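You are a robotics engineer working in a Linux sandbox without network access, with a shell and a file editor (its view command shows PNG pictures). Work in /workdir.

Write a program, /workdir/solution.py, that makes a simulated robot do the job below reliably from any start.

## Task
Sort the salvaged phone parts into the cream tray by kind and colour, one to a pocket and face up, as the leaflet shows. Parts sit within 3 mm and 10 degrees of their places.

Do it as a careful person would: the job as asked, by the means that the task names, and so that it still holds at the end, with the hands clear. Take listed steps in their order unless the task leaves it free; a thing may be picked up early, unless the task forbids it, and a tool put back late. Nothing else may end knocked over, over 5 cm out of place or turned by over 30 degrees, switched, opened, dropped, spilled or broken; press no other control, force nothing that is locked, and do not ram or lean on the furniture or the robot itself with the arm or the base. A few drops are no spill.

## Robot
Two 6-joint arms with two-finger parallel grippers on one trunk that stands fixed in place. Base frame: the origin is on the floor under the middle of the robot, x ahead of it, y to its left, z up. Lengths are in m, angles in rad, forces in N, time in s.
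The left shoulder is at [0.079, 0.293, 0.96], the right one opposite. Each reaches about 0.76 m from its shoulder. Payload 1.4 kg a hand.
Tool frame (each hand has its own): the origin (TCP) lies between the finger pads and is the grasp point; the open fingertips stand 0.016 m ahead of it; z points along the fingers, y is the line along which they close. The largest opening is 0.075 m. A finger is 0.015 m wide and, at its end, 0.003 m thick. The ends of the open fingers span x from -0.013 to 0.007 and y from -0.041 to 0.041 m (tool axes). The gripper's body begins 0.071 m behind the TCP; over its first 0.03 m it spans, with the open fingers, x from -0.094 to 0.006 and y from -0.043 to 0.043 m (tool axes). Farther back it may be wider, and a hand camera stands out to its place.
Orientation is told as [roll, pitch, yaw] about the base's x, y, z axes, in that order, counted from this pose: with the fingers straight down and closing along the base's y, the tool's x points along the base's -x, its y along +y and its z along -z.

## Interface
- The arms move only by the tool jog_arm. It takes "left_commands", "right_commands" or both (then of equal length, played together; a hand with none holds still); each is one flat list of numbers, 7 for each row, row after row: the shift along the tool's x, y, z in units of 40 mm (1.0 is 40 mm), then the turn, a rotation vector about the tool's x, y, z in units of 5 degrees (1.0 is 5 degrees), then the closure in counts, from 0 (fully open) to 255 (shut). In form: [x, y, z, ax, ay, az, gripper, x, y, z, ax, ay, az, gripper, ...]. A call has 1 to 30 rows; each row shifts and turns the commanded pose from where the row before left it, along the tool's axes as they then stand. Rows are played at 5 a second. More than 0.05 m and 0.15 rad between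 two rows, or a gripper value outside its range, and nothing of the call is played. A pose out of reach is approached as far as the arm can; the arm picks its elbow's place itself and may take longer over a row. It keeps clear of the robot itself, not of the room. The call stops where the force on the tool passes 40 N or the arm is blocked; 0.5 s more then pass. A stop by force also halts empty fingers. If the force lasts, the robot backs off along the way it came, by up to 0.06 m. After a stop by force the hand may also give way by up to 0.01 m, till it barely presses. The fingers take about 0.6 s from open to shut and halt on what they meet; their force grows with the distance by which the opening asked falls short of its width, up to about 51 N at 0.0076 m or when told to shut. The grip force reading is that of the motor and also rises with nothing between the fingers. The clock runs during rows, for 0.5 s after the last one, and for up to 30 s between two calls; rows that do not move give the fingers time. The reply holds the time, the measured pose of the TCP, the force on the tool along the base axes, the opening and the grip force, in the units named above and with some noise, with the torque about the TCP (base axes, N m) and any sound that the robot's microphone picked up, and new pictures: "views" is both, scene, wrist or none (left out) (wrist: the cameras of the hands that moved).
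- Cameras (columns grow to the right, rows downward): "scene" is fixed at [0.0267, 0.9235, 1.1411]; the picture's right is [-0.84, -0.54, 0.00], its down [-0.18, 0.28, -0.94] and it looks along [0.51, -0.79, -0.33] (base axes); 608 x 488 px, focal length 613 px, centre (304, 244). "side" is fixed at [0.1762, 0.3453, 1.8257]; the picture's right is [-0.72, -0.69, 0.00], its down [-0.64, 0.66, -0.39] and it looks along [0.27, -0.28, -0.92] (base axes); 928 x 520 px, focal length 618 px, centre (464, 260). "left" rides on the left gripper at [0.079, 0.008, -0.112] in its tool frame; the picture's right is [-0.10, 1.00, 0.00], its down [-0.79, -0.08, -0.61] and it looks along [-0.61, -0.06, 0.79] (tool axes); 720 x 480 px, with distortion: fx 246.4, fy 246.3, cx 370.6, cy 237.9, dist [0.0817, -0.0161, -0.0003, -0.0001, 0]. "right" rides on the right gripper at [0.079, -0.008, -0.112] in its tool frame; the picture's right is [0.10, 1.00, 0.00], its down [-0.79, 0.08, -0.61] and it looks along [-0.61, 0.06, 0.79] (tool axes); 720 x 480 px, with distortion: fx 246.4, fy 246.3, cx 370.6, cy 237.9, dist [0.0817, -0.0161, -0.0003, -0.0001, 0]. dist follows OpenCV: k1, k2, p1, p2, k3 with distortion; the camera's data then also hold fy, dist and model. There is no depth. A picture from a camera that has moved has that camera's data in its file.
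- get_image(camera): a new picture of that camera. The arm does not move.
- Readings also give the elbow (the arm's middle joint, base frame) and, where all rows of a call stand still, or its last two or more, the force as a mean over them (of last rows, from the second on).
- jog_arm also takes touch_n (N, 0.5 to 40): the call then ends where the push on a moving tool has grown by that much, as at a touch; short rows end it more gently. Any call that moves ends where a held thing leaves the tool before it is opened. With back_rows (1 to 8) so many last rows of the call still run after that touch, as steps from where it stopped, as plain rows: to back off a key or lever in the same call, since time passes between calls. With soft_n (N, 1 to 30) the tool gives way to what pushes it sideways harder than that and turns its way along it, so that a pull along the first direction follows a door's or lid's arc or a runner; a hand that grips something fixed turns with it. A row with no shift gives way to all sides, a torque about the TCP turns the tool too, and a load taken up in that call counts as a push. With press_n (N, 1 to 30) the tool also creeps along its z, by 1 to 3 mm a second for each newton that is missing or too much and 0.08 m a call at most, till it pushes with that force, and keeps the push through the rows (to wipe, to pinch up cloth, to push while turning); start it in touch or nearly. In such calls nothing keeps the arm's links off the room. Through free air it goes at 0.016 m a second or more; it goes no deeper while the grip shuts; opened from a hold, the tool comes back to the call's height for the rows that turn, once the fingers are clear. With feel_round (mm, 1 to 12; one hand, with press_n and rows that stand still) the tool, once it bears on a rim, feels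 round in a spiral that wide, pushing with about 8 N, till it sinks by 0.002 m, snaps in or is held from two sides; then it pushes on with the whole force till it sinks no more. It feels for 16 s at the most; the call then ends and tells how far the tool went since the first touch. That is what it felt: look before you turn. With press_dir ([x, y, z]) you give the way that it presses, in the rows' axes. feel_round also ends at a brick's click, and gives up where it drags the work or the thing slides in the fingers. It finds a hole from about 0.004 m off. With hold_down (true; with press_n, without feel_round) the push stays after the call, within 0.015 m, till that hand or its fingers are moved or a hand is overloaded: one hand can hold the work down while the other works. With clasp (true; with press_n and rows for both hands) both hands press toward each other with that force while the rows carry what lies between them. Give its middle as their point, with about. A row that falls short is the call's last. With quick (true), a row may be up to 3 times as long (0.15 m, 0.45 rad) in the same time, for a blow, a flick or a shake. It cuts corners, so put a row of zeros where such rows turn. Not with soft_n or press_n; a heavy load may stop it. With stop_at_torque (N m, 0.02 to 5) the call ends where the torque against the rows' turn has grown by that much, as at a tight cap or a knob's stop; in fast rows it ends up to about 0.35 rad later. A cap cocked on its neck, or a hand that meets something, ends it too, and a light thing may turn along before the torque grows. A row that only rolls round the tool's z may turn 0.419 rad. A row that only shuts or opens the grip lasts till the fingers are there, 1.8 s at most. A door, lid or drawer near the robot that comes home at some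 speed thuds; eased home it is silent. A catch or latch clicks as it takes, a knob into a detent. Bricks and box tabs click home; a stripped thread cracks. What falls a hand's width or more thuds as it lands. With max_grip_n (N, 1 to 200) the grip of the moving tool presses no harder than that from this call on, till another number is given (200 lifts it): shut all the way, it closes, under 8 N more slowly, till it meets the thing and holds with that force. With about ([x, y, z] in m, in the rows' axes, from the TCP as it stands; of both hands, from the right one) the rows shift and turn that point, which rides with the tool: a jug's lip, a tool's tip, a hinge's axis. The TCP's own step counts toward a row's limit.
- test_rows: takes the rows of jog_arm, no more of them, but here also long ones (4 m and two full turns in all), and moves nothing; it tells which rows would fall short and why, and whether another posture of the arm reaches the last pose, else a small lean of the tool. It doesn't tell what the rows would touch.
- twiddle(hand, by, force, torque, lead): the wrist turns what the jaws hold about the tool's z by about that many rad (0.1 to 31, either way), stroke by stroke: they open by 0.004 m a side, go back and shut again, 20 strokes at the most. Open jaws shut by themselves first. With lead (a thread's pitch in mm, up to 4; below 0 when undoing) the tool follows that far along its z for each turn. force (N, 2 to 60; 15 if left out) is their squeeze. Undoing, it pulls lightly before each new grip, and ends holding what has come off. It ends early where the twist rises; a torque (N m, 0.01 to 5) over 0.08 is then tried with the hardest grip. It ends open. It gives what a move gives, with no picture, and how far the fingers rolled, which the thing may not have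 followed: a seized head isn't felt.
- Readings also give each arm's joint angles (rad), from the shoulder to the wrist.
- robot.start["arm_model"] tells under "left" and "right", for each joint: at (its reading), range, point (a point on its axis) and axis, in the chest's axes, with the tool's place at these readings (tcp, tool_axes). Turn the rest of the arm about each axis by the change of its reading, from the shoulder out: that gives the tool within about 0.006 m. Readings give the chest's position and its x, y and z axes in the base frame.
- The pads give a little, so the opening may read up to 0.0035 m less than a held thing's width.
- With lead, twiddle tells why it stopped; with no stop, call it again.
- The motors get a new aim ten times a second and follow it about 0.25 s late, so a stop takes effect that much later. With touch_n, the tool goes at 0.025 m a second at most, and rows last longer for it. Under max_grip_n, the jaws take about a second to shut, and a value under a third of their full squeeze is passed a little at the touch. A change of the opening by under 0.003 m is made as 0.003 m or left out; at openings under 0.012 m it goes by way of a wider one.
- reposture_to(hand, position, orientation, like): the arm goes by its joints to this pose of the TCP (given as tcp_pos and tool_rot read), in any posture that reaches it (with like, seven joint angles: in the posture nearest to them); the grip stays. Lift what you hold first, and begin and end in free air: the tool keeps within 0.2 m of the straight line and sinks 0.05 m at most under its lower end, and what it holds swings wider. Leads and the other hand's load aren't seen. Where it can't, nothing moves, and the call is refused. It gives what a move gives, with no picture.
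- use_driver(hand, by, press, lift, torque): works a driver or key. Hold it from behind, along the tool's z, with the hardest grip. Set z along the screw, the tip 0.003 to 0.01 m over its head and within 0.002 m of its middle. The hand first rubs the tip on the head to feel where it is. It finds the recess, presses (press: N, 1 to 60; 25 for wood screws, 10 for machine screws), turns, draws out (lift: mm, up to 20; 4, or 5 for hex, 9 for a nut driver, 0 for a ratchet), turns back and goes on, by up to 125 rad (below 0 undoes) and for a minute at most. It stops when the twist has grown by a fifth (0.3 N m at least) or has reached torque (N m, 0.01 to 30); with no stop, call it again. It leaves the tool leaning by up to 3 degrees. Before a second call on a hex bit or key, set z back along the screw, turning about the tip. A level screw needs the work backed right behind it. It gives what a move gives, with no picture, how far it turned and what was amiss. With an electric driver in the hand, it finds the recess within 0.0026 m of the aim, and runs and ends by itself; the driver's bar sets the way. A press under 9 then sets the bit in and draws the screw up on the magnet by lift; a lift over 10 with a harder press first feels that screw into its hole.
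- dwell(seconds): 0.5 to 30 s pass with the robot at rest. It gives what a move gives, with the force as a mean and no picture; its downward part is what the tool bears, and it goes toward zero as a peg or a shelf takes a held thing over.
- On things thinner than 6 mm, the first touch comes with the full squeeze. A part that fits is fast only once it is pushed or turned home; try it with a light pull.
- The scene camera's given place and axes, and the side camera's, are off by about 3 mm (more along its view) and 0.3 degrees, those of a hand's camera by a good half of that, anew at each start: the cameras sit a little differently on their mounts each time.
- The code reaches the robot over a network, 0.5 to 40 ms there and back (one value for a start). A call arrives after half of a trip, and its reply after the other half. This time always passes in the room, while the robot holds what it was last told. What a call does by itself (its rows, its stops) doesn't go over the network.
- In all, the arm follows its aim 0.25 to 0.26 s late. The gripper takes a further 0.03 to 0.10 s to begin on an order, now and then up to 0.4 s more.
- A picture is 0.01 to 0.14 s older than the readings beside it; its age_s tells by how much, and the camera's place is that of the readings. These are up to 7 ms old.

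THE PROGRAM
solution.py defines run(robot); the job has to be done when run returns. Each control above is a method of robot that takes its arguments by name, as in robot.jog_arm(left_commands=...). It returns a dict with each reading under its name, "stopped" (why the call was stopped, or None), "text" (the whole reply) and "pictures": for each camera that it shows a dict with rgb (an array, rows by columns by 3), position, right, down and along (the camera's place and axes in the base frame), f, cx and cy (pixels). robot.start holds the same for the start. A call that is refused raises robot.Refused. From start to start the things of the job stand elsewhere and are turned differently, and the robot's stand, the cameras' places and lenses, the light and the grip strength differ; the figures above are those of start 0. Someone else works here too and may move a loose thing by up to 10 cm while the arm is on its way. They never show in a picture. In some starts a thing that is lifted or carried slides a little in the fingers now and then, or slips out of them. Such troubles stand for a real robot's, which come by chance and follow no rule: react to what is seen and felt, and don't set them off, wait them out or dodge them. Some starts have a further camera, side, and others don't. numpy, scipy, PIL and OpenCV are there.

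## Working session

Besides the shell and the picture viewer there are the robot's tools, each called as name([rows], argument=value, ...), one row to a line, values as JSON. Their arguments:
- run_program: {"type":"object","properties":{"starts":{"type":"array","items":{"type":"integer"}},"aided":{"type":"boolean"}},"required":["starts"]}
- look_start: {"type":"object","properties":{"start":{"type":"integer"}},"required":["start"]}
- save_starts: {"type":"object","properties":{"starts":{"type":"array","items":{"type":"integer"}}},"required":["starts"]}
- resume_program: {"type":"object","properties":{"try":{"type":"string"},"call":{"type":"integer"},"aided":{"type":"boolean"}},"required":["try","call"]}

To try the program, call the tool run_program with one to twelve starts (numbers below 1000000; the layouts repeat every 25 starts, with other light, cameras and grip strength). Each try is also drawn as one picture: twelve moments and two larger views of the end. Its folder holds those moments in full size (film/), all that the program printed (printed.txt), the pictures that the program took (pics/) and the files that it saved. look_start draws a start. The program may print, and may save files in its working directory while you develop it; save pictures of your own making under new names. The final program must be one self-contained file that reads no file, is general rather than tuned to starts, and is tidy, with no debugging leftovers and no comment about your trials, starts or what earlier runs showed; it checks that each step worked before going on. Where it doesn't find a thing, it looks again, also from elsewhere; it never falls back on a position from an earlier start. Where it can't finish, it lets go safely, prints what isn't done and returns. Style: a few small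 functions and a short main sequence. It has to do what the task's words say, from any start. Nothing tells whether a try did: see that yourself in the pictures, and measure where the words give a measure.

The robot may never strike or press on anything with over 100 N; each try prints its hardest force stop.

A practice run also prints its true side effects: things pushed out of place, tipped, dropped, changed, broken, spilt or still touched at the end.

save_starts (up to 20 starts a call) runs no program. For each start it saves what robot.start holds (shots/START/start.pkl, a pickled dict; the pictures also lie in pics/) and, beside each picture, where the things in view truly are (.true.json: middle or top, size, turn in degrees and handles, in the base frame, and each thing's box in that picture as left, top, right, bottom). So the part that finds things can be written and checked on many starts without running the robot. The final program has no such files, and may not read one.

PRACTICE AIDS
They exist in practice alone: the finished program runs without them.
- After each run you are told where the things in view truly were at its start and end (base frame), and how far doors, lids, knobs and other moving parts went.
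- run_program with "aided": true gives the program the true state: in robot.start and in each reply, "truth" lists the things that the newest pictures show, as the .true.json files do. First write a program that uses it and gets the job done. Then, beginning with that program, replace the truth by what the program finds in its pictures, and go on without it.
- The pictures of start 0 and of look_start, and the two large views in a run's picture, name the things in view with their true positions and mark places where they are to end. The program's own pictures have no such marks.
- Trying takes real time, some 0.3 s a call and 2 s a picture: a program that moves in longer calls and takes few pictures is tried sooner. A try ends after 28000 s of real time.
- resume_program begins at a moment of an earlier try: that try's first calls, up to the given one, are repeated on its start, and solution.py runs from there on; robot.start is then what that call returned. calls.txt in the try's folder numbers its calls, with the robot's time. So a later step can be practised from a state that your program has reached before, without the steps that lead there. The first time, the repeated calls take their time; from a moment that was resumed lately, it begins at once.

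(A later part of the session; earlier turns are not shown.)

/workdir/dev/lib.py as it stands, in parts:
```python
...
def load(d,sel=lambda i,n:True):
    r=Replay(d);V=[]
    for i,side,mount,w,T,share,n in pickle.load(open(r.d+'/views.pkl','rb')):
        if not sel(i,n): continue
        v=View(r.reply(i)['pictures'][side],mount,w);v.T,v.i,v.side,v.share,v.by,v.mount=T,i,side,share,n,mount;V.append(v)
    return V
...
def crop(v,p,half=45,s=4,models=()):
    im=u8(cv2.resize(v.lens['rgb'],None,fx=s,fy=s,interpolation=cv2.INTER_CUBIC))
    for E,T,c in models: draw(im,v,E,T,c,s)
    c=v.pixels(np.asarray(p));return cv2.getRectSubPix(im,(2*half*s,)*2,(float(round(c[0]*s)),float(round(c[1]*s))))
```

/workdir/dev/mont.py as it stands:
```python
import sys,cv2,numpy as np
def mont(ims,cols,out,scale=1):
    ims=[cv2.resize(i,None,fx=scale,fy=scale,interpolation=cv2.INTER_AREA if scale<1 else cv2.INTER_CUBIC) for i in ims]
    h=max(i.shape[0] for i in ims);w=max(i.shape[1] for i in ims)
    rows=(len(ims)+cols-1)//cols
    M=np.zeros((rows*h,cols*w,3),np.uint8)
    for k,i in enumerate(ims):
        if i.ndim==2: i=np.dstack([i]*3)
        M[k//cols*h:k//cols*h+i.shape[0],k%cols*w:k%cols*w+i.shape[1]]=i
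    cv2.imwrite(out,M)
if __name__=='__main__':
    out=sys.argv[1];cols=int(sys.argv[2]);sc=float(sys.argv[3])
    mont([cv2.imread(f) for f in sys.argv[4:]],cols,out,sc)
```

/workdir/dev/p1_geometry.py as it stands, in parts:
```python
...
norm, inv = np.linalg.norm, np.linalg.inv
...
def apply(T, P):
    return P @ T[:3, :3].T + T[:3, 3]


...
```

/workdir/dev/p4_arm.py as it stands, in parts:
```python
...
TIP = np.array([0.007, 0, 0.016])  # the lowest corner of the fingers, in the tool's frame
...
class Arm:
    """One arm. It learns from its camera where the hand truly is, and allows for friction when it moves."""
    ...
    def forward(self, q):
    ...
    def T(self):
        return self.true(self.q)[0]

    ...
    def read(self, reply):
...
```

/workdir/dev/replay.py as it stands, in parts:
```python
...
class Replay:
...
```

```bash
cd /workdir/runs/020_start26; head -40 printed.txt | cut -c1-150; head -120 notes.txt | cut -c1-190
```

```text
solution.py:1075: RuntimeWarning: invalid value encountered in arccos
  S,s=old(kind,T,v,*p);note('   locate',kind.name,colour_of(kind,S,v),'share',round(s,2),'moved',mm(S,T)[[0,1,2,5]],'z',round(S[2,3]*1e3,1),'tilt',rou
Trouble with the blue board: it is not there.
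Trouble with the blue board: it is not there.
Trouble with the blue board: the fingers missed it.
Trouble with the blue board: it is not there.
Trouble with the blue board: it is not there.
Trouble with the blue board: it is not there.
Trouble with the blue board: it is not there.
Trouble with the green board: the hand did not settle.
Trouble with the green board: the hand did not settle.
Trouble with the green board: the fingers missed it.
Trouble with the green board: the fingers missed it.
Trouble with the green board: it is not there.
Trouble with the green board: it is not there.
Trouble with the green board: it is not there.
Trouble with the green board: it is not there.
Trouble with the green board: it is not there.
Trouble with the green board: it is not there.
Trouble with the green board: it is not there.
Trouble with the green board: it is not there.
Trouble with the green board: it is not there.
Trouble with the black board: the hand did not settle.
No grip reaches the black board.
Trouble with the black board: there is no room for the fingers.
No grip reaches the black board.
Trouble with the black board: there is no room for the fingers.
No grip reaches the black board.
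No grip reaches the black board.
Trouble with the black board: there is no room for the fingers.
No grip reaches the black board.
Trouble with the black board: there is no room for the fingers.
Trouble with the black board: there is no room for the fingers.
No grip reaches the black board.
No grip reaches the black board.
No grip reaches the black board.
Trouble with the black board: there is no room for the fingers.
Trouble with the red holder: the fingers missed it.
Trouble with the red holder: the fingers missed it.
Trouble with the red holder: the fingers missed it.
3 SURVEY left
25    mats {'left': array([-47. , 283.5,   0. ])}
25    seen module [-142.5  179.5   -5.7  132.3  -15.4  436.2] 0.78
25    seen bezel [-107.3  237.2    3.6   -9.4    9.   228. ] 0.77
25    seen module [-123.8  285.6   -4.1   -7.4   43.9 1636.3] 0.7
25    seen black board [ 18.7 237.5   3.9  -3.7 -10.1  98.1] 0.6
25    seen black board [-108.7  329.7    3.8   -0.2   -3.3 -108. ] 0.56
25    seen purple holder [  75.4  238.4    2.9  -19.4  -16.6 2887.3] 0.53
25    seen green board [   14.9   329.2     2.9    12.3    -5.2 -2955.1] 0.44
25    seen module [ 89.6 295.9  -4.6 -11.6 -17.6 340.9] 0.43
25    seen yellow holder [-167.3  329.9    4.1    2.3   -0.9 -382.2] 0.42
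25    seen green board [   78.    329.2     3.3    -5.4    16.7 -2931.7] 0.36
25    seen green board [ 47.6   2.2  -3.6 -35.8  74.2 -56.2] 0.16
25    seen green board [  90.1   -1.     0.7  132.5   24.1 3104.8] 0.16
25    seen black board [    8.7    61.8    -1.7   -31.3    14.3 -1575.4] 0.15
25    seen black board [    5.2   163.9     0.     23.1    -1.  -1583.5] 0.14
25    seen module [ 78.9 111.1  -0.1 -10.7 -44.3  -9.6] 0.14
25    seen black board [  -26.2    60.7     0.8    -9.9    12.1 -1564.8] 0.13
25    seen black board [   17.2   463.3    -7.7     7.7    22.4 -3126. ] 0.13
25    seen black board [   19.7   155.7     8.    -15.2     1.4 -1572.2] 0.12
25    seen black board [   54.    168.7    -0.8   -55.8   -11.1 -1531.6] 0.12
25    seen black board [   -8.7   458.9    -6.5    24.6    18.9 -3134.1] 0.12
25    seen blue board [ -137.6   225.5    -4.5   -79.3   -11.4 -1530.2] 0.12
25    seen black board [   17.8   486.     -8.7     9.8    34.  -3122.1] 0.12
25    seen black board [  90.8  300.7   -3.7   26.8   26.8 1810.1] 0.12
25    seen black board [   -8.4   484.     -7.3    51.3     4.7 -3137.2] 0.11
25    seen black board [ -18.2  140.4    3.2   18.9   43.8 1569.2] 0.11
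25    seen module [  75.8   90.3   -0.5   -4.3   -8.5 1206.3] 0.1
31 SURVEY right
54    mats {'left': array([-47. , 283.5,   0. ]), 'right': array([  -7.7, -315.3, -212.1])}
54    seen bezel [-138.7 -333.3    1.8  -19.6    3.8   -7.8] 0.76
54    seen bezel [ -59.3 -257.     2.5   -9.3   17.8 1134.5] 0.72
54    seen red holder [   1.1 -269.     2.1  -19.5  -30.8 -261. ] 0.71
54    seen bezel [-114.9 -245.4    3.   -12.3   22.7 1030. ] 0.71
54    seen red holder [  66.1 -283.9    2.9  -15.4    4.  2927.5] 0.7
54    seen module [ -51.5 -375.2   -4.7   36.3  -14.5  571.5] 0.65
54    seen yellow holder [ -18.6 -360.5    3.   -41.6  -49.6 2888.2] 0.49
54    seen purple holder [ 127.  -297.1    3.1  -10.9   -4.3 -416.3] 0.47
54    seen blue board [ 105.7 -387.4    2.5    0.8   -6.9 -501.7] 0.44
54    seen blue board [  41.3 -373.5    2.6    8.2   -7.8 2730. ] 0.38
54    seen black board [ 42.1 -98.    0.5 -12.4  76.7 -48.5] 0.19
54    seen green board [ 47.6   2.2  -3.6 -35.8  74.2 -56.2] 0.16
54    seen green board [  90.1   -1.     0.7  132.5   24.1 3104.8] 0.16
54    seen module [-83.3 -70.5  -0.3   0.9   5.2 324.2] 0.14
54    seen yellow holder [ -40.   -54.4    0.8   64.5   33.3 3137.6] 0.14
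54    seen black board [  -62.6  -368.1    -6.2    13.8    12.  -1786.1] 0.14
54    seen black board [   23.7  -118.1     0.3   -58.5    68.1 -2892.1] 0.13
54    seen module [ -83.2 -134.    -0.1   -3.6    7.4  359.4] 0.13
54    seen red holder [  -9.3 -133.6   -3.5   94.7    5.8   77.3] 0.13
54    seen black board [ 87.4 -99.3  -3.8 -20.3  74.2 -28. ] 0.13
54    seen black board [ 40.8 -13.2   2.8 -41.1 -55.4 -41.5] 0.13
54    seen module [  56.6 -363.8   -6.1   -5.9    2.   434.8] 0.13
54    seen black board [   87.2    13.5    -3.7  -156.5   -33.2 -3117.4] 0.12
54    seen black board [  80.3 -115.4    2.4   20.3   23.6  -26.9] 0.12
54    seen yellow holder [ -38.3 -132.4   -1.1  113.7   35.    90.9] 0.11
54    seen black board [   -1.5   -63.8     4.1    53.3   -51.2 -1665.5] 0.1
54    seen black board [  -92.6   -41.     -1.6   -20.2   -15.1 -1568.6] 0.1
54 PLAN blue board [  41.3 -373.5    2.6    8.2   -7.8 2730. ] 0.38 ('right', 27, 2, 2) to [ -170.     30.  -1570.8] s 1.4
56    locate board blue share 0.67 moved [-2.7 -0.9 -0.5 -0.5] z 2.1 tilt 0.5 | loc None [0. 0. 0.] view 55
57    settle True 1 [-0.9  0.1 -0.6  1.1 23.9 -1.8]
58    locate board blue share 0.59 moved [-0.4 -0.  -0.9 -0.8] z 2.1 tilt 0.6 | loc None [0. 0. 0.] view 57
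60    settle True 2 [ 0.8 -0.2  0.6 -0.  20.5  1.6]
61    fingers 0 width 43.7 tip [  41.  -375.6    1.1]
64    in hand [  0.   -0.    2.1  -3.8 -33.9   5.6] share 0.74 | loc 0.2 [0. 0. 0.] view 63
65    settle True 1 [-0.1 -1.   0.3 -9.4  3.   3.9]
66    in hand [-0.5  0.1  0.9  0.9 -5.8  1.5] share 0.75 | loc None [0. 0. 0.] view 65
67    settle True 1 [ -1.1  -1.2   0.6 -14.4   7.4   3.5]
68    in hand [-0.2  0.   0.2 -4.7 -5.9  3.1] share 0.75 | loc None [0. 0. 0.] view 67
69    fingers 50 width 50.3 tip [-170.8   30.2   -4.4]
71    locate board blue share 0.64 moved [-2.3  2.8  1.4 -9.6] z -5.6 tilt 1.9 | loc 0.23 [0. 0. 0.] view 70
71    LIES blue board [ -3.4   1.8   1.4  32.2   5.5 -11.7] False
71 PLAN blue board [ -173.4    31.8    -5.6    21.     29.7 -1582.4] 0.51 ('left', 32, 0, 0) to [ 86.9 100.3   0. ] s 0.4
74    locate board black share 0.0 moved [-0.2 -1.8 -1.4  0.1] z -7.0 tilt nan | loc 0.91 [ 3.5 -0.4 -0.3] view 73
74 FAILED it is not there
75    fingers 52 width 51.1 tip [-169.8   37.1   26.5]
76    locate board black share 0.0 moved [-0.2 -1.8 -1.4  0.1] z -7.0 tilt nan | loc 0.9 [ 0.3 -1.4 -0.8] view 75
76 SURVEY left
98    mats {'left': array([-48. , 283.5,   0. ]), 'right': array([  -7.7, -315.3, -212.1])}
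98    seen bezel [-107.5  236.9    4.1  -14.5   12.7  236.4] 0.81
98    seen module [-142.6  179.4   -5.7  107.4    3.8  432.8] 0.76
98    seen module [-125.3  285.8   -5.6  -30.   -18.2  103.4] 0.63
98    seen black board [ 16.1 238.6   2.1   7.2   7.  101.1] 0.58
98    seen black board [-110.1  329.7    3.3   -2.2   21.4 -112.9] 0.55
98    seen blue board [ -185.4   110.8    -6.8     1.8     5.4 -1629.4] 0.51
98    seen purple holder [  74.7  239.4    2.1  -12.6  -34.2 2886.5] 0.48
98    seen green board [   14.9   331.      3.      7.4    -3.1 -2960.1] 0.42
98    seen module [ 87.7 297.8  -4.1   8.2 -10.1 365.9] 0.41
98    seen yellow holder [-168.   328.1    3.1   53.   -11.4 -386. ] 0.37
98    seen green board [   78.1   330.7     2.3    14.6    -6.5 -2958.3] 0.34
98    seen blue board [   53.2   212.1     2.9     3.2    49.1 -1486.5] 0.25
98    seen bezel [ 82.3  94.7  -0.7 -13.6 155.4 199.4] 0.2
98    seen blue board [  -47.3   212.3     4.1   -98.6    19.8 -1296.4] 0.19
98    seen black board [ -17.5  464.8   -5.   -53.9   19.  3122.4] 0.19
98    seen black board [ 126.7  191.1   -3.7  -39.7  180.3 1517.5] 0.18
98    seen blue board [ -174.6   221.2     0.3  -163.1    -2.6 -1432.6] 0.17
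98    seen module [ 39.   90.5  -0.3  11.3 -29.5  -3.9] 0.16
98    seen black board [ 45.9 172.1  -0.4 -56.9   2.5 -76.3] 0.15
98    seen blue board [ -141.    227.8    -4.9  -109.6   -33.4 -1498.4] 0.15
98    seen module [ 67.4  80.3   3.1  32.8 -33.8 230.9] 0.15
98    seen blue board [  -53.6   227.7    -5.7   -70.1   -19.6 -1527.5] 0.14
98    seen black board [   10.5    68.3     8.5   -14.8    14.5 -1094.8] 0.14
98    seen green board [ 47.1   4.9  -2.6  22.1 107.2  31.1] 0.14
98    seen blue board [   46.    312.4     2.1  -136.1  -126.7 -1536.3] 0.14
98    seen black board [-292.6  414.4   -5.    42.2   61.8 1639.1] 0.14
98    seen black board [   13.5   463.5    -8.4   -63.1     2.1 -3139.3] 0.13
98    seen black board [-246.4  344.1   -7.    -8.7   -1.6 3140.1] 0.13
98    seen black board [   42.9   469.2    -7.9    -5.8    18.8 -3135.8] 0.11
98    seen module [-199.1  119.9   -5.5   -0.1  -14.3  855.5] 0.11
98    seen black board [-244.7  408.2   -5.7    5.4  -23.4 3137.9] 0.11
98    seen green board [  79.9    2.     0.3    6.1    3.2 -147.9] 0.11
98    seen black board [  -94.     63.     -1.5   -21.2   -20.6 -1568.3] 0.11
99 SURVEY right
121    mats {'left': array([-48. , 283.5,   0. ]), 'right': array([  -8.9, -316.7, -219.9])}
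121    seen bezel [-139.5 -334.     2.9  -26.5    8.7   -1. ] 0.79
121    seen bezel [-115.2 -243.7    1.6   -9.9   22.  1043.7] 0.75
121    seen red holder [  65.4 -284.2    3.8  -12.2   -1.1 2934.7] 0.7
121    seen bezel [ -59.1 -258.2    1.7  -19.2   11.9 1113.1] 0.69
121    seen red holder [   0.8 -269.2    2.6  -19.5  -16.8 -260.3] 0.65
121    seen module [ -52.1 -375.6   -4.5   23.4  -15.1  522.1] 0.64
121    seen yellow holder [ -19.5 -360.8    4.   -26.1   -9.9 2881. ] 0.45
```

```bash
cd /workdir/runs/020_start26; grep -v "   seen" notes.txt | cut -c1-160 | sed 's/  */ /g' | sed -n 26,150p
```

```text
99 SURVEY right
121 mats {'left': array([-48. , 283.5, 0. ]), 'right': array([ -8.9, -316.7, -219.9])}
121 PLAN blue board [ 53.2 212.1 2.9 3.2 49.1 -1486.5] 0.25 ('left', 32, 0, 0) to [ 86.9 100.3 0. ] s 0.3
125 locate board blue share 0.19 moved [ 4.9 -0.7 -6.8 -84.8] z -3.9 tilt 0.0 | loc None [0. 0. 0.] view 124
125 FAILED it is not there
126 fingers 52 width 51.1 tip [ 53.8 217.6 29.5]
127 locate board blue share 0.17 moved [ -3. -1. -7. -88.1] z -4.1 tilt 0.2 | loc None [0. 0. 0.] view 126
127 SURVEY left
149 mats {'left': array([-47.6, 284.4, -7.5]), 'right': array([ -8.9, -316.7, -219.9])}
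150 SURVEY right
172 mats {'left': array([-47.6, 284.4, -7.5]), 'right': array([ -7.8, -316.1, -213.7])}
172 PLAN blue board [ -185.4 110.6 -7. 1.1 -4.6 -1626.3] 0.54 ('left', 32, 0, 0) to [ 86.9 100.3 0. ] s 0.4
175 locate board blue share 0.78 moved [ 0.2 0.3 0.1 -5.6] z -6.9 tilt 0.1 | loc 0.93 [-0. -0.3 0.8] view 174
177 settle True 2 [-1. 0.6 0.1 -1.5 6.4 0.7]
178 locate board blue share 0.7 moved [ 0.8 -0.5 0.3 3.8] z -6.7 tilt 0.3 | loc None [0. 0. 0.] view 177
179 settle True 1 [ 1.4 0. -0.4 -7. -2.7 -1.5]
181 fingers 0 width 43.3 tip [-185.4 115.3 -7.7]
185 in hand [ 1.4 0. -0.2 4.2 -3.3 7.1] share 0.78 | loc 0.95 [ 0.4 -0. 0. ] view 184
186 settle True 1 [-1.6 0.1 -2.3 12.9 4.5 4.7]
187 in hand [ 2.7 0.2 -3.3 -13. -69.5 -5.2] share 0.48 | loc 0.83 [ 1. 0.3 -0.3] view 186
189 settle True 2 [ -0.3 -0.3 0.2 18.3 -15. -29.5]
190 in hand [-0.4 -0.1 0.6 -1. 9.8 0.1] share 0.5 | loc 0.77 [ 0.9 0.4 -0.6] view 189
190 RELEASE blue board [ 0.4 -0.3 5.9 27.7 -80.5 -24.8]
191 fingers 50 width 50.3 tip [ 87.2 100. 4.6]
193 locate board blue share 0.78 moved [ 1.9 0.1 2.3 -29.4] z 2.3 tilt 7.1 | loc 0.75 [ 0.3 0.6 -1.3] view 192
193 LIES blue board [ 2.4 -0.2 2.3 4. -124.5 -53. ] NOT SEATED
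193 PLAN blue board [ 89.3 100.1 2.3 4. -124.5 -53. ] 0.62 ('left', 37, 0, 0) to [ 86.9 100.3 0. ] s 0.4
195 locate board blue share 0.76 moved [ 0.8 -0.1 -0.6 -7.8] z 1.7 tilt 7.1 | loc 0.75 [ 0. 0. -0.7] view 194
197 settle True 2 [-0.1 -0.5 2.8 2.1 -5.9 1.1]
198 locate board blue share 0.75 moved [-0.6 0.4 0.6 -2.7] z 2.3 tilt 7.6 | loc 0.62 [-0.6 0.1 1.5] view 197
202 settle True 4 [-0.5 -0.5 1. 9.4 -8.9 -0.3]
204 fingers 0 width 50.3 tip [83.9 99.2 1.7]
204 FAILED the fingers missed it
205 fingers 52 width 50.3 tip [83.9 99.2 1.7]
209 go failed False [-10.1 3.5 -14. 15.6 41.7 1.5]
210 locate board blue share 0.75 moved [-10.4 2.3 13.5 1.4] z 15.8 tilt 10.9 | loc 0.2 [0. 0. 0.] view 209
210 PLAN blue board [ 79. 102.6 15.8 -2.9 -190.4 -61.6] 0.6 ('left', 37, 0, 0) to [ 86.9 100.3 0. ] s 0.4
214 locate board black share 0.42 moved [ 10.7 0.1 -9.4 114.5] z 6.4 tilt 27.7 | loc 0.86 [ 8.8 -2.7 -0.1] view 213
214 FAILED it is not there
215 fingers 52 width 51.5 tip [ 84.5 101.6 31.8]
216 locate board black share 0.2 moved [ 51.6 -7.3 -21.5 100.8] z -5.7 tilt 42.1 | loc 0.86 [ 8. -3. -0.] view 215
216 SURVEY left
238 mats {'left': array([-40., 282., 0.]), 'right': array([ -7.8, -316.1, -213.7])}
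239 SURVEY right
261 mats {'left': array([-40., 282., 0.]), 'right': array([ -7.2, -317. , -210.2])}
261 PLAN blue board [ 64. 87.2 2.1 11.2 -17.4 -1064. ] 0.41 ('left', 37, 0, 0) to [ 86.9 100.3 0. ] s 0.3
264 locate board blue share 0.22 moved [ 1.4 3.9 -3. 167.7] z -0.9 tilt 0.2 | loc 0.18 [0. 0. 0.] view 263
264 FAILED it is not there
265 fingers 52 width 51.5 tip [62.9 91. 29.1]
266 locate board black share 0.24 moved [-1.3 6.8 -1.7 -0.2] z 0.4 tilt 0.4 | loc 0.16 [0. 0. 0.] view 265
266 SURVEY left
288 mats {'left': array([-44., 282., 0.]), 'right': array([ -7.2, -317. , -210.2])}
289 SURVEY right
311 mats {'left': array([-44., 282., 0.]), 'right': array([ -7.2, -317.5, -220.2])}
311 PLAN blue board [ 63.3 87.8 2.8 6.1 -20.8 -1063.1] 0.38 ('left', 37, 0, 0) to [ 86.9 100.3 0. ] s 0.3
314 locate board black share 0.3 moved [-2.7 11.8 0.2 47.5] z 3.0 tilt 0.6 | loc 0.22 [0. 0. 0.] view 313
314 FAILED it is not there
315 fingers 52 width 51.5 tip [59.8 93.9 29.7]
316 locate board black share 0.3 moved [-1.1 8.3 -2.8 37.4] z 0.0 tilt 0.1 | loc 0.2 [0. 0. 0.] view 315
316 SURVEY left
338 mats {'left': array([-45., 282., 0.]), 'right': array([ -7.2, -317.5, -220.2])}
339 SURVEY right
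361 mats {'left': array([-45., 282., 0.]), 'right': array([ 0.9, -318.9, -216.1])}
361 PLAN blue board [ 64.5 87. 1.8 -9.7 -14.5 -1074.7] 0.45 ('left', 32, 0, 0) to [ 47.8 100.3 0. ] s 0.4
364 locate board blue share 0.61 moved [-1.9 1.9 2. 7.8] z 3.8 tilt 0.4 | loc 0.87 [ 7.3 -3.3 0.6] view 363
365 settle True 1 [-0.3 -0.9 1.6 21. 34.3 -4.4]
366 locate board black share 0.36 moved [ 4.1 -8.5 -6.5 -409.5] z -2.7 tilt 32.6 | loc 0.21 [0. 0. 0.] view 365
366 FAILED it is not there
367 fingers 52 width 51.5 tip [52.1 94.9 13.1]
369 locate board blue share 0.64 moved [-6.1 2.6 0.9 -1.5] z 4.7 tilt 1.0 | loc 0.25 [0. 0. 0.] view 368
369 PLAN blue board [ 56.4 91.6 4.7 -11.2 -13.5 -1068.3] 0.51 ('left', 32, 0, 0) to [ 47.8 100.3 0. ] s 0.4
371 locate board blue share 0.6 moved [-0.1 0. -0.4 0.2] z 4.2 tilt 1.8 | loc 0.24 [0. 0. 0.] view 370
372 settle True 1 [ 0.6 -0.3 2. 7.2 -8.7 2.1]
373 locate board blue share 0.48 moved [ 0.8 -2.9 -3.6 -13. ] z 0.6 tilt 0.9 | loc 0.2 [0. 0. 0.] view 372
377 settle True 4 [ -1. -0.1 -1.4 -6. -10.8 0.6]
379 fingers 0 width 43.3 tip [54.9 92.8 2.6]
382 in hand [ 1.2 -0.1 -2.8 1. 0.4 -5.2] share 0.78 | loc 0.81 [ 5.6 -2. -0.3] view 381
384 settle True 2 [-0.9 -0. -2. 11.3 26.4 -2.5]
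385 in hand [ 0.4 0. -0.7 -4.5 -0.2 -2.2] share 0.56 | loc 0.84 [ 5.6 -1.8 -0. ] view 384
387 settle True 2 [ -0.5 -0. -1.1 12.4 23.9 -10.7]
388 in hand [ 0.2 -0. -0.2 1.5 4.2 1. ] share 0.61 | loc 0.72 [ 5.2 -1.8 0.1] view 387
388 RELEASE blue board [-0.8 -0.1 4. 10.8 15.5 -3.7]
389 fingers 50 width 50.3 tip [45.8 99.8 3.9]
391 locate board blue share 0.68 moved [ 0.7 0.1 0.3 -7.5] z 0.3 tilt 0.5 | loc 0.79 [ 4.8 -1.8 -0.5] view 390
391 LIES blue board [ -0.1 0. 0.3 7.9 0.6 -11.2] seated
391 PLAN green board [ 78.9 330.4 1.8 0.8 -4.1 -2952.7] 0.37 ('left', 22, 2, 2) to [-170. 30. 785.4] s 1.5
393 locate board green share 0.66 moved [ 1.4 -2.3 0.8 3.9] z 2.7 tilt 0.1 | loc None [0. 0. 0.] view 392
395 settle True 2 [ -2.2 1.3 -1.8 -16.7 -14.5 -5.6]
396 locate board green share 0.65 moved [ 1.2 0.4 0.2 -8.3] z 3.2 tilt 0.6 | loc None [0. 0. 0.] view 395
401 settle True 5 [ -1.1 0. 0.1 -22. -24. 8. ]
403 fingers 0 width 43.3 tip [ 83. 327.3 1.6]
407 in hand [ 0.7 -0.1 0.6 -17.7 8.9 11.8] share 0.74 | loc 0.14 [0. 0. 0.] view 406
408 settle True 1 [-1.7 1. -2.1 10.2 8.9 -2.4]
409 in hand [ 0. -0. -0. -5.9 -0.6 -1.3] share 0.75 | loc None [0. 0. 0.] view 408
410 settle True 1 [-1.1 0.5 -0.6 8.9 7.4 -0.9]
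411 in hand [ 0. 0. -0. -3.5 0.5 -2.1] share 0.74 | loc None [0. 0. 0.] view 410
412 fingers 50 width 49.9 tip [-174.3 31.4 -5.3]
414 locate board green share 0.78 moved [-3.2 0.9 1. -6.3] z -6.0 tilt 1.0 | loc 0.17 [0. 0. 0.] view 413
414 LIES green board [-4.2 1.5 1. -6.7 16.2 -5. ] False
414 PLAN green board [-174.2 31.5 -6. -0. 18. 780.4] 0.62 ('left', 43, 0, 0) to [86.9 0. 0. ] s 0.4
418 locate board green share 0.66 moved [ 4.6 -0.4 -0.3 -13.5] z -6.3 tilt 0.7 | loc None [0. 0. 0.] view 417
420 settle True 2 [-0.9 -0.4 0.4 4.9 -5.4 4.9]
421 locate board black share 0.65 moved [-0.8 -0.2 0.5 0. ] z -6.5 tilt 1.0 | loc None [0. 0. 0.] view 420
422 settle True 1 [ 0.1 -0.5 -0. 4.7 -5.4 4.2]
424 fingers 0 width 43.3 tip [-172.8 27.9 -6.6]
427 in hand [ 0.5 -0.2 -0.6 -2. -4.4 -6.1] share 0.6 | loc 0.82 [ 5.5 -1. -0.8] view 426
429 settle True 2 [ 0. 0. -1. 8.1 39.2 -8.2]
430 in hand [ 1.7 0.2 -2.9 -1.1 12. 0. ] share 0.45 | loc 0.77 [ 5.1 -0.6 -2.2] view 429
432 settle True 2 [ -0.3 -0.3 1.1 2.6 23.4 -18.2]
433 in hand [ 2.6 -0.4 -1.9 33.5 -172.4 13.9] share 0.38 | loc 0.82 [ 4.7 -0.8 -1. ] view 432
436 settle True 3 [-0.3 0.6 -0.5 13.6 1.2 -1.8]
437 in hand [ 5.1 0.2 -2. -3.6 433.3 -2.2] share 0.46 | loc 0.81 [ 4. -1.2 -0.6] view 436
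438 settle True 1 [ 0.1 0.3 -0.8 12. -26.5 7.9]
439 in hand [-0.1 0. 0.1 0. 11.1 -5.1] share 0.5 | loc None [0. 0. 0.] view 438
445 settle True 6 [ 0.1 -0.6 -0.4 12.1 -35.7 -10. ]
445 FAILED the hand did not settle
449 fingers 50 width 50.3 tip [-173. -71.8 -6. ]
451 fingers 52 width 53.0 tip [-171.5 -73.9 33.7]
452 locate board green share 0.73 moved [ 0.3 0. 1. 10.5] z -6.0 tilt 0.7 | loc None [0. 0. 0.] view 451
452 PLAN green board [-170.1 -74.4 -6. -9.4 -8.4 -767.2] 0.58 ('left', 43, 0, 0) to [86.9 0. 0. ] s 0.4
454 locate board green share 0.76 moved [-0.9 0.5 -0.4 7.6] z -6.4 tilt 0.6 | loc None [0. 0. 0.] view 453
455 settle True 1 [-1.4 2.2 -0.1 6. 15.9 -1.9]
456 locate board green share 0.64 moved [ -0.2 -0.5 0.5 -15.6] z -6.5 tilt 0.6 | loc None [0. 0. 0.] view 455
458 settle True 2 [ 0.4 -0. 0.5 -0.4 2.9 -3.5]
460 fingers 0 width 43.3 tip [-173.4 -73.1 -6.5]
```

```bash
cd /workdir/dev; rm -f m1.png; python - <<'E'
from lib import *
V=load('020*',lambda i,n:i in(184,186,189,192,426,429,432,436))
ims=[]
for v in V:
    Hh=v.T@inv(v.mount);c=crop(v,apply(Hh,TIP),half=90,s=2)
    cv2.putText(c,str(v.i),(5,20),0,.6,(0,0,255),2);ims.append(c)
mont(ims,4,'m1.png')
E
```

```text
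(no output)
```

View /workdir/dev/m1.png

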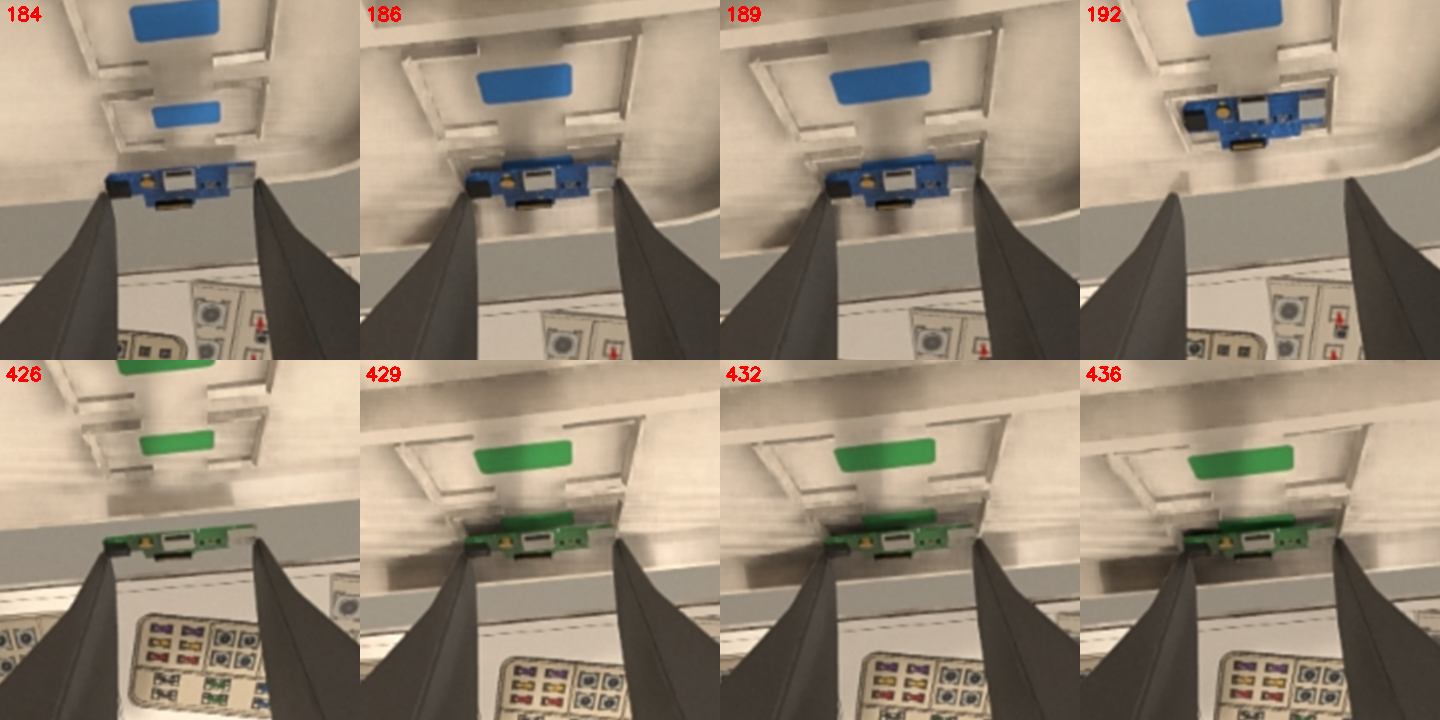

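```bash
cd /workdir/runs/020_start26; grep -v "   seen\|SURVEY\|mats" notes.txt | cut -c1-160 | sed 's/  */ /g' | awk '$1>460' | grep -v "settle True" | awk '($1<560)||($1>1000)' | head -150 | cut -c1-135 | grep -v "^.* fingers 52" | sed -n '1,32p;60,140p'
```

```text
463 in hand [ 0.6 -0.1 -1.1 5.9 -12. -0.5] share 0.65 | loc 0.82 [ 4.2 -1.2 -0.7] view 462
466 in hand [ 0.3 -0. -0.5 6.5 -6.5 0.7] share 0.48 | loc 0.84 [ 4.6 -1.3 -1.5] view 465
468 in hand [ 5.9 -0. -6.8 24.4 -194.4 6.4] share 0.42 | loc 0.85 [ 4.1 -0.6 -0.5] view 467
472 in hand [ -0.4 0.2 -5.8 32.8 -129.5 -0.2] share 0.38 | loc None [0. 0. 0.] view 471
478 in hand [ -3.6 -0.2 8.1 -73.1 22.7 12.3] share 0.43 | loc None [0. 0. 0.] view 477
491 FAILED the hand did not settle
494 STOPPED stopped in row 4 (left hand): the force on the tool passed its limit at 40 N (the readings are from after the stop); the co
494 go failed False [-3.7 4.4 -0.2 12.5 11.5 -0.4]
495 fingers 50 width 50.3 tip [-174.5 -64.5 -5.6]
498 locate board green share 0.76 moved [-0.3 0.5 0.8 1.1] z -6.2 tilt 0.6 | loc None [0. 0. 0.] view 497
498 PLAN green board [-171.7 -67. -6.2 -5.8 -8.3 -772.9] 0.61 ('left', 43, 0, 0) to [86.9 0. 0. ] s 0.4
500 locate board green share 0.74 moved [-0. 0.4 -0.2 -1.7] z -6.4 tilt 0.7 | loc None [0. 0. 0.] view 499
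503 locate board green share 0.64 moved [ 0.4 0.1 0.5 -5.6] z -6.5 tilt 0.8 | loc None [0. 0. 0.] view 502
506 fingers 0 width 0.4 tip [-172.9 -67.3 -6.8]
506 FAILED the fingers missed it
509 locate board green share 0.26 moved [ -9.4 2.6 -3.2 314.7] z -10.2 tilt 18.8 | loc None [0. 0. 0.] view 508
554 PLAN green board [ -193.1 -54.2 -6.4 -0.1 4.4 -1784.5] 0.64 ('left', 43, 0, 0) to [86.9 0. 0. ] s 0.4
558 locate board green share 0.66 moved [-4.4 -0.7 0.3 -6.3] z -6.1 tilt 1.3 | loc None [0. 0. 0.] view 557
1019 PLAN green board [-168.4 28.1 -7.1 9.9 6.4 1553.8] 0.5 ('right', 43, 0, 0) to [47.8 0. 0. ] s 0.4
1022 locate board black share 0.66 moved [-3.6 2.7 0.8 -2. ] z -6.3 tilt 1.0 | loc None [0. 0. 0.] view 1021
1022 FAILED it is not there
1024 locate board black share 0.63 moved [-3.4 3. 0.8 -4.4] z -6.3 tilt 1.0 | loc None [0. 0. 0.] view 1023
1069 PLAN green board [-168.4 28.5 -5.3 12.9 -0.5 1562.3] 0.61 ('right', 43, 0, 0) to [47.8 0. 0. ] s 0.4
1072 locate board black share 0.65 moved [-3.2 2.2 -1.1 -9.6] z -6.4 tilt 1.1 | loc None [0. 0. 0.] view 1071
1072 FAILED it is not there
1074 locate board black share 0.62 moved [ -3.3 2.8 -1. -12.4] z -6.3 tilt 1.0 | loc None [0. 0. 0.] view 1073
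1119 PLAN black board [ 24.6 236. 3.8 -1. -3.3 98.8] 0.59 ('left', 16, 0, 0) to [-170. -40. 0.] s 1.5
1121 locate board black share 0.83 moved [-1. -0.1 -1.4 7.5] z 2.5 tilt 0.3 | loc 0.12 [0. 0. 0.] view 1120
1123 locate board black share 0.75 moved [ 0.1 -0. -0.5 -4.2] z 2.5 tilt 0.1 | loc 0.09 [0. 0. 0.] view 1122
1125 fingers 0 width 43.7 tip [ 17.2 235. 1. ]
1128 in hand [-0.3 -0. -0.2 6.3 5.1 -7.5] share 0.85 | loc 0.27 [0. 0. 0.] view 1127
1132 in hand [-0. -0. 0.1 0.7 2.7 -0. ] share 0.84 | loc None [0. 0. 0.] view 1131
1331 FAILED there is no room for the fingers
1332 fingers 31 width 29.3 tip [ -55.2 -152.4 28.8]
1333 locate board black share 0.66 moved [ 0. -0. -0. 1.3] z 0.8 tilt 8.1 | loc None [0. 0. 0.] view 1332
1333 PLAN black board [ -55.6 -151.1 0.8 142.1 -8. -315. ] 0.53 None to [ 86.9 -100.3 0. ] s 0.2
1379 PLAN black board [ -55. -148.1 2.6 117.8 -26.9 -318.3] 0.61 ('right', 22, 1, 1) to [-170. -40. 0.] s 2.8
1382 locate board black share 0.8 moved [-0.7 -1.6 -0.1 9. ] z 2.5 tilt 7.6 | loc 0.08 [0. 0. 0.] view 1381
1384 locate board black share 0.76 moved [-0.2 -1.4 -0.3 -3.7] z 2.2 tilt 7.5 | loc 0.06 [0. 0. 0.] view 1383
1384 FAILED there is no room for the fingers
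1385 fingers 31 width 30.4 tip [ -56.8 -153.3 16.8]
1387 locate board black share 0.78 moved [ 0.4 0.7 -0.1 -1.1] z 2.1 tilt 8.0 | loc 0.11 [0. 0. 0.] view 1386
1387 PLAN black board [ -55.5 -150.4 2.1 140.9 2.1 -315.9] 0.62 None to [ 86.9 -100.3 0. ] s 0.2
1432 PLAN black board [ -52.7 -152.4 1.2 105.4 -15.3 -315.5] 0.56 None to [ 86.9 -100.3 0. ] s 0.2
1477 PLAN black board [ -52.8 -149.1 0.9 118. -16.7 -308.1] 0.57 ('right', 27, 1, 1) to [-170. -40. 0.] s 2.4
1479 locate board black share 0.79 moved [-3.6 -1.3 1.4 -3.4] z 2.3 tilt 7.5 | loc 0.05 [0. 0. 0.] view 1478
1479 FAILED there is no room for the fingers
1480 fingers 31 width 30.4 tip [ -55.5 -150.1 31.5]
1481 locate board black share 0.78 moved [-0.1 0.2 0.1 0.5] z 2.4 tilt 7.4 | loc 0.04 [0. 0. 0.] view 1480
1481 PLAN black board [ -56.4 -150.2 2.4 130.5 -3.5 -311.8] 0.63 None to [ 47.8 -100.3 0. ] s 0.2
1526 PLAN black board [ -54.7 -148.2 2.6 118.5 -28.8 -317.4] 0.58 ('right', 22, 1, 1) to [-170. -40. 0.] s 2.5
1529 locate board black share 0.78 moved [-1.6 -1.6 0.2 4. ] z 2.8 tilt 7.5 | loc 0.1 [0. 0. 0.] view 1528
1531 locate board black share 0.78 moved [-0.1 -0.6 -0.1 4.2] z 2.7 tilt 7.2 | loc 0.05 [0. 0. 0.] view 1530
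1531 FAILED there is no room for the fingers
1532 fingers 31 width 30.4 tip [ -56.7 -152.7 15. ]
1534 locate board black share 0.8 moved [ 0.4 0.5 0.4 -3.1] z 3.1 tilt 7.5 | loc 0.1 [0. 0. 0.] view 1533
1534 PLAN black board [ -56. -149.9 3.1 131.7 -6.6 -313.5] 0.64 ('right', 32, 1, 1) to [-170. -40. 0.] s 2.6
1536 locate board black share 0.73 moved [ 0.1 -1. -1. 2.6] z 2.0 tilt 7.4 | loc 0.05 [0. 0. 0.] view 1535
1536 FAILED there is no room for the fingers
1537 fingers 31 width 30.4 tip [ -57.5 -151.5 30.9]
1538 locate board black share 0.73 moved [ 0.1 0.5 -0.2 -2.2] z 1.8 tilt 7.8 | loc 0.06 [0. 0. 0.] view 1537
1538 PLAN black board [ -55.8 -150.5 1.8 136.8 -1. -313.5] 0.58 None to [ 47.8 -100.3 0. ] s 0.2
1583 PLAN black board [ -53.2 -152.5 1.4 104.2 -12.5 -314.7] 0.56 None to [ 47.8 -100.3 0. ] s 0.2
1628 PLAN black board [ -52.6 -150. 2.3 93.8 -31.3 -324.2] 0.58 None to [ 47.8 -100.3 0. ] s 0.2
1673 PLAN black board [ -55. -148.1 2.4 114.4 -29.7 -318.9] 0.61 ('right', 22, 1, 1) to [-170. -40. 0.] s 2.5
1676 locate board black share 0.78 moved [-0.9 -1.3 0.3 9.8] z 2.7 tilt 7.5 | loc 0.09 [0. 0. 0.] view 1675
1678 locate board black share 0.78 moved [-0.2 -1.2 -0. -0. ] z 2.7 tilt 7.3 | loc 0.05 [0. 0. 0.] view 1677
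1678 FAILED there is no room for the fingers
1679 fingers 31 width 30.4 tip [ -57.4 -152.5 13.3]
1681 locate board black share 0.79 moved [-0. 1. 0.3 -4.9] z 2.9 tilt 7.6 | loc 0.1 [0. 0. 0.] view 1680
1681 PLAN red holder [ 2.9 -270.8 2.6 -27.3 -8.4 -262.7] 0.67 ('right', 27, 0, 0) to [ -7.3 -65.2 0. ] s 0.4
1683 locate holder red share 0.75 moved [ 1.9 -0.6 -0.2 12.5] z 2.4 tilt 0.3 | loc 0.02 [0. 0. 0.] view 1682
1685 locate holder red share 0.7 moved [-1. 0.5 -0.6 12.5] z 2.4 tilt 0.2 | loc None [0. 0. 0.] view 1684
1687 fingers 0 width 35.5 tip [ 3. -270. 0.]
1690 in hand [ 1.5 -0.3 1.4 3.7 5.5 -2.8] share 0.82 | loc 0.07 [0. 0. 0.] view 1689
1692 in hand [ -0.3 0.3 -0. 2.4 -92.8 -1. ] share 0.66 | loc 0.11 [0. 0. 0.] view 1691
1701 in hand [ -0.9 -0.3 -0.9 3.7 -310. -7.4] share 0.74 | loc 0.08 [0. 0. 0.] view 1700
1701 RELEASE red holder [ 0.9 0.1 8.5 -17.9 -390. 10.2]
1702 fingers 42 width 42.1 tip [ -6.7 -63.9 6.7]
1704 locate holder red share 0.71 moved [ 4.5 1.1 0.5 -280.9] z 0.5 tilt 1.2 | loc 0.09 [0. 0. 0.] view 1703
1704 LIES red holder [ 5.4 1.2 0.5 -1.4 -21.6 -274.4] NOT SEATED
1704 PLAN red holder [ -1.9 -64. 0.5 -1.4 -21.6 -274.4] 0.57 ('right', 32, 0, 0) to [ -7.3 -65.2 0. ] s 0.3
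1706 locate holder red share 0.7 moved [-0. -1.2 -0.1 -7.1] z 0.3 tilt 1.3 | loc 0.07 [0. 0. 0.] view 1705
1709 locate holder red share 0.68 moved [ 1.7 -0.7 -0.1 -43.3] z 0.2 tilt 1.0 | loc 0.11 [0. 0. 0.] view 1708
1717 fingers 0 width 0.0 tip [ 0.6 -65.5 5.2]
1717 FAILED the fingers missed it
1718 fingers 44 width 44.5 tip [ 2.2 -63.8 5.7]
1720 locate holder red share 0.87 moved [ -6. -5.3 4.5 136.4] z 4.7 tilt 5.0 | loc 0.09 [0. 0. 0.] view 1719
1720 PLAN red holder [ -6.3 -71.3 4.7 84.1 -26.1 -189. ] 0.69 ('right', 32, 0, 0) to [ -7.3 -65.2 0. ] s 0.4
1722 locate holder red share 0.7 moved [ 2.5 -1.1 -4.4 -100.1] z 0.2 tilt 1.2 | loc 0.06 [0. 0. 0.] view 1721
1725 locate holder red share 0.79 moved [-3.2 0.9 2.3 92.3] z 2.5 tilt 4.3 | loc 0.11 [0. 0. 0.] view 1724
1735 fingers 0 width 0.0 tip [ -3.5 -68.1 2. ]
1735 FAILED the fingers missed it
1736 fingers 44 width 43.3 tip [ -3.9 -71.6 1.8]
1738 locate holder red share 0.84 moved [ 6. -7.2 -2. -18.5] z 0.5 tilt 0.7 | loc 0.06 [0. 0. 0.] view 1737
1738 PLAN red holder [ -1. -78.7 0.5 1. -11.7 -215. ] 0.67 ('right', 32, 0, 0) to [ -7.3 -65.2 0. ] s 0.4
1740 locate holder red share 0.85 moved [ 0.9 -1.7 -0. -8.2] z 0.5 tilt 0.6 | loc 0.06 [0. 0. 0.] view 1739
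1745 locate holder red share 0.82 moved [-0.2 -0.1 0. 7.1] z 0.5 tilt 0.7 | loc 0.06 [0. 0. 0.] view 1744
1750 fingers 0 width 0.0 tip [ -1.6 -82.2 1.8]
1750 FAILED the fingers missed it
1751 fingers 44 width 43.7 tip [ -1.9 -80.9 1.6]
1753 locate holder red share 0.79 moved [-1.2 2.6 1.9 -7.2] z 2.4 tilt 0.3 | loc 0.05 [0. 0. 0.] view 1752
1753 PLAN red holder [ -1.4 -77.9 2.4 -4.8 -1.3 -223.4] 0.64 ('right', 32, 0, 0) to [ -7.3 -65.2 0. ] s 0.4
1755 locate holder red share 0.84 moved [ 1.9 0.1 -2. 3.3] z 0.5 tilt 0.8 | loc 0.05 [0. 0. 0.] view 1754
1757 locate holder red share 0.83 moved [-0.6 -0.2 -0.4 -0.2] z 0.1 tilt 0.3 | loc 0.05 [0. 0. 0.] view 1756
1767 fingers 0 width 0.0 tip [ -0.2 -78.2 3.3]
1767 FAILED the fingers missed it
1768 fingers 44 width 44.1 tip [ 1.2 -76.9 4.1]
1770 locate holder red share 0.8 moved [-0.8 -0.6 2.3 2. ] z 2.4 tilt 0.2 | loc 0.05 [0. 0. 0.] view 1769
1770 PLAN red holder [ -0.8 -78.6 2.4 -3. -0.4 -218.4] 0.64 ('right', 32, 0, 0) to [ -7.3 -65.2 0. ] s 0.4
1772 locate holder red share 0.85 moved [ 1.6 -0.1 -2. 0.3] z 0.4 tilt 0.6 | loc 0.06 [0. 0. 0.] view 1771
1774 locate holder red share 0.82 moved [-1.3 0.1 -0.5 -1.2] z -0.1 tilt 0.2 | loc 0.07 [0. 0. 0.] view 1773
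1777 fingers 0 width 35.1 tip [ -0.9 -77.4 1. ]
```

View /workdir/runs/020_start26/film.png

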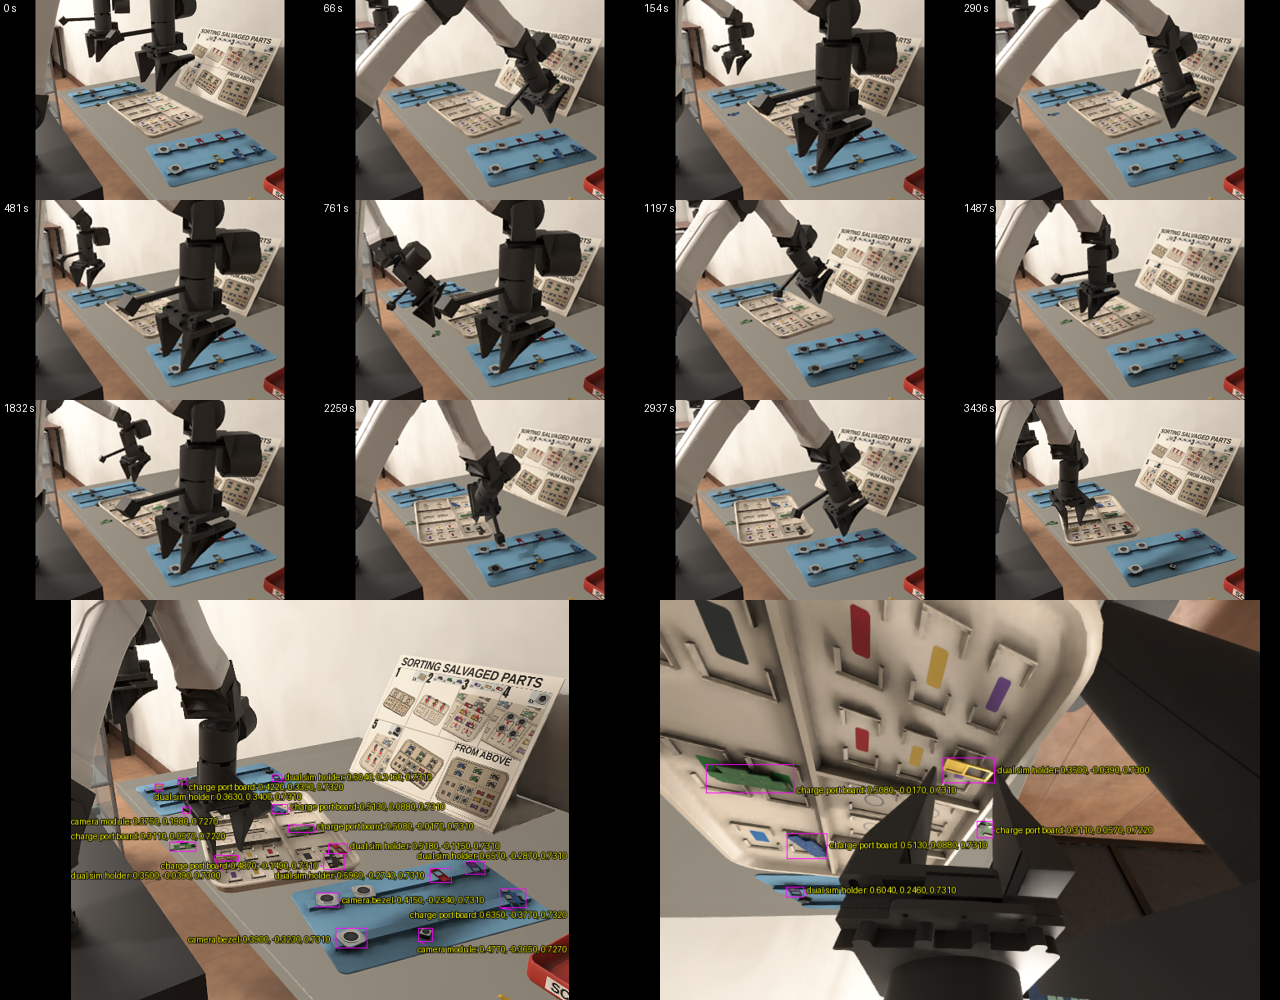

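```bash
cd /workdir/dev; grep -v "   seen\|SURVEY\|mats" ../runs/020_start26/notes.txt | cut -c1-400 | sed 's/  */ /g' | awk '$1>470 && $1<500' | cut -c1-330; cat > g1.py <<'E'
from lib import *
r=Replay(sys.argv[1]);A={s:Arm(r,s) for s in('left','right')}
for i in range(int(sys.argv[2]),int(sys.argv[3])):
    n,k,o=r.log[i]
    if n=='jog_arm':
        s='left' if 'left_commands' in k else 'right';a=A[s];a.read(o);T=a.forward(a.q)[0]
        print(i+1,s,len(k[s+'_commands'])//7,'tip',apply(T,TIP)*1e3,'q',a.q*1e3,'F',o[s+'_wrist_force'],o['stopped'] and 'STOP')
E
python g1.py '020*' 484 496
```

```text
471 settle True 3 [ 0.4 -0.3 0.8 20.9 -32.8 27.3]
472 in hand [ -0.4 0.2 -5.8 32.8 -129.5 -0.2] share 0.38 | loc None [0. 0. 0.] view 471
477 settle True 5 [ -0.6 0.1 0.4 33.7 -51.1 8.5]
478 in hand [ -3.6 -0.2 8.1 -73.1 22.7 12.3] share 0.43 | loc None [0. 0. 0.] view 477
491 settle True 13 [ 0.9 -0.4 0.2 31.4 -14.7 2.2]
491 FAILED the hand did not settle
494 STOPPED stopped in row 4 (left hand): the force on the tool passed its limit at 40 N (the readings are from after the stop); the commanded pose is now the mea
494 go failed False [-3.7 4.4 -0.2 12.5 11.5 -0.4]
495 fingers 50 width 50.3 tip [-174.5 -64.5 -5.6]
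497 fingers 52 width 50.3 tip [-173. -66.7 32.9]
498 locate board green share 0.76 moved [-0.3 0.5 0.8 1.1] z -6.2 tilt 0.6 | loc None [0. 0. 0.] view 497
498 PLAN green board [-171.7 -67. -6.2 -5.8 -8.3 -772.9] 0.61 ('left', 43, 0, 0) to [86.9 0. 0. ] s 0.4
485 left 2 tip [616.6   6.6 734.8] q [ 565.3 1222.6  966.1  264.1 1980.7  483.5] F [-2.4, 1.5, -1.1] None
486 left 2 tip [616.6   6.4 734.7] q [ 565.6 1223.1  965.5  264.2 1980.9  483.7] F [0.8, -0.3, -0.1] None
487 left 2 tip [616.9   7.  734.7] q [ 564.8 1223.4  965.   264.6 1981.5  484.6] F [4.5, -2.0, 0.0] None
488 left 2 tip [616.4   7.  734.7] q [ 565.2 1223.   964.4  268.  1981.3  484.5] F [2.0, -1.1, -0.4] None
489 left 2 tip [616.9   6.8 735.2] q [ 565.4 1223.7  962.6  262.7 1971.4  437.5] F [2.3, -2.1, -0.5] None
490 left 2 tip [616.1   7.2 735. ] q [ 565.  1222.6  963.5  267.8 1972.4  448.9] F [-1.9, 2.1, -0.3] None
491 left 2 tip [616.    7.3 735. ] q [ 564.7 1223.2  961.2  271.6 1973.3  454. ] F [-2.5, 1.3, -0.3] None
492 left 3 tip [615.6   9.  757.7] q [ 562.8 1182.   944.1  339.3 1972.4  451.3] F [-6.9, 4.0, -1.7] None
493 left 26 tip [351.7 -62.9 761.5] q [ 911.6  594.5 2105.5 -312.5 1657.8  141.9] F [2.8, -3.0, -1.5] None
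494 left 4 tip [348.2 -58.4 724.5] q [ 911.1  701.9 2117.8 -415.1 1656.7  142.4] F [-0.2, -0.3, -1.2] STOP
495 left 1 tip [348.  -57.7 724.3] q [ 910.2  701.2 2118.8 -413.5 1655.9  142. ] F [-0.6, 0.9, 0.0] None
496 left 3 tip [350.4 -59.2 762.5] q [ 907.4  583.5 2110.2 -294.6 1653.5  140.5] F [-2.0, 1.7, -0.6] None
```

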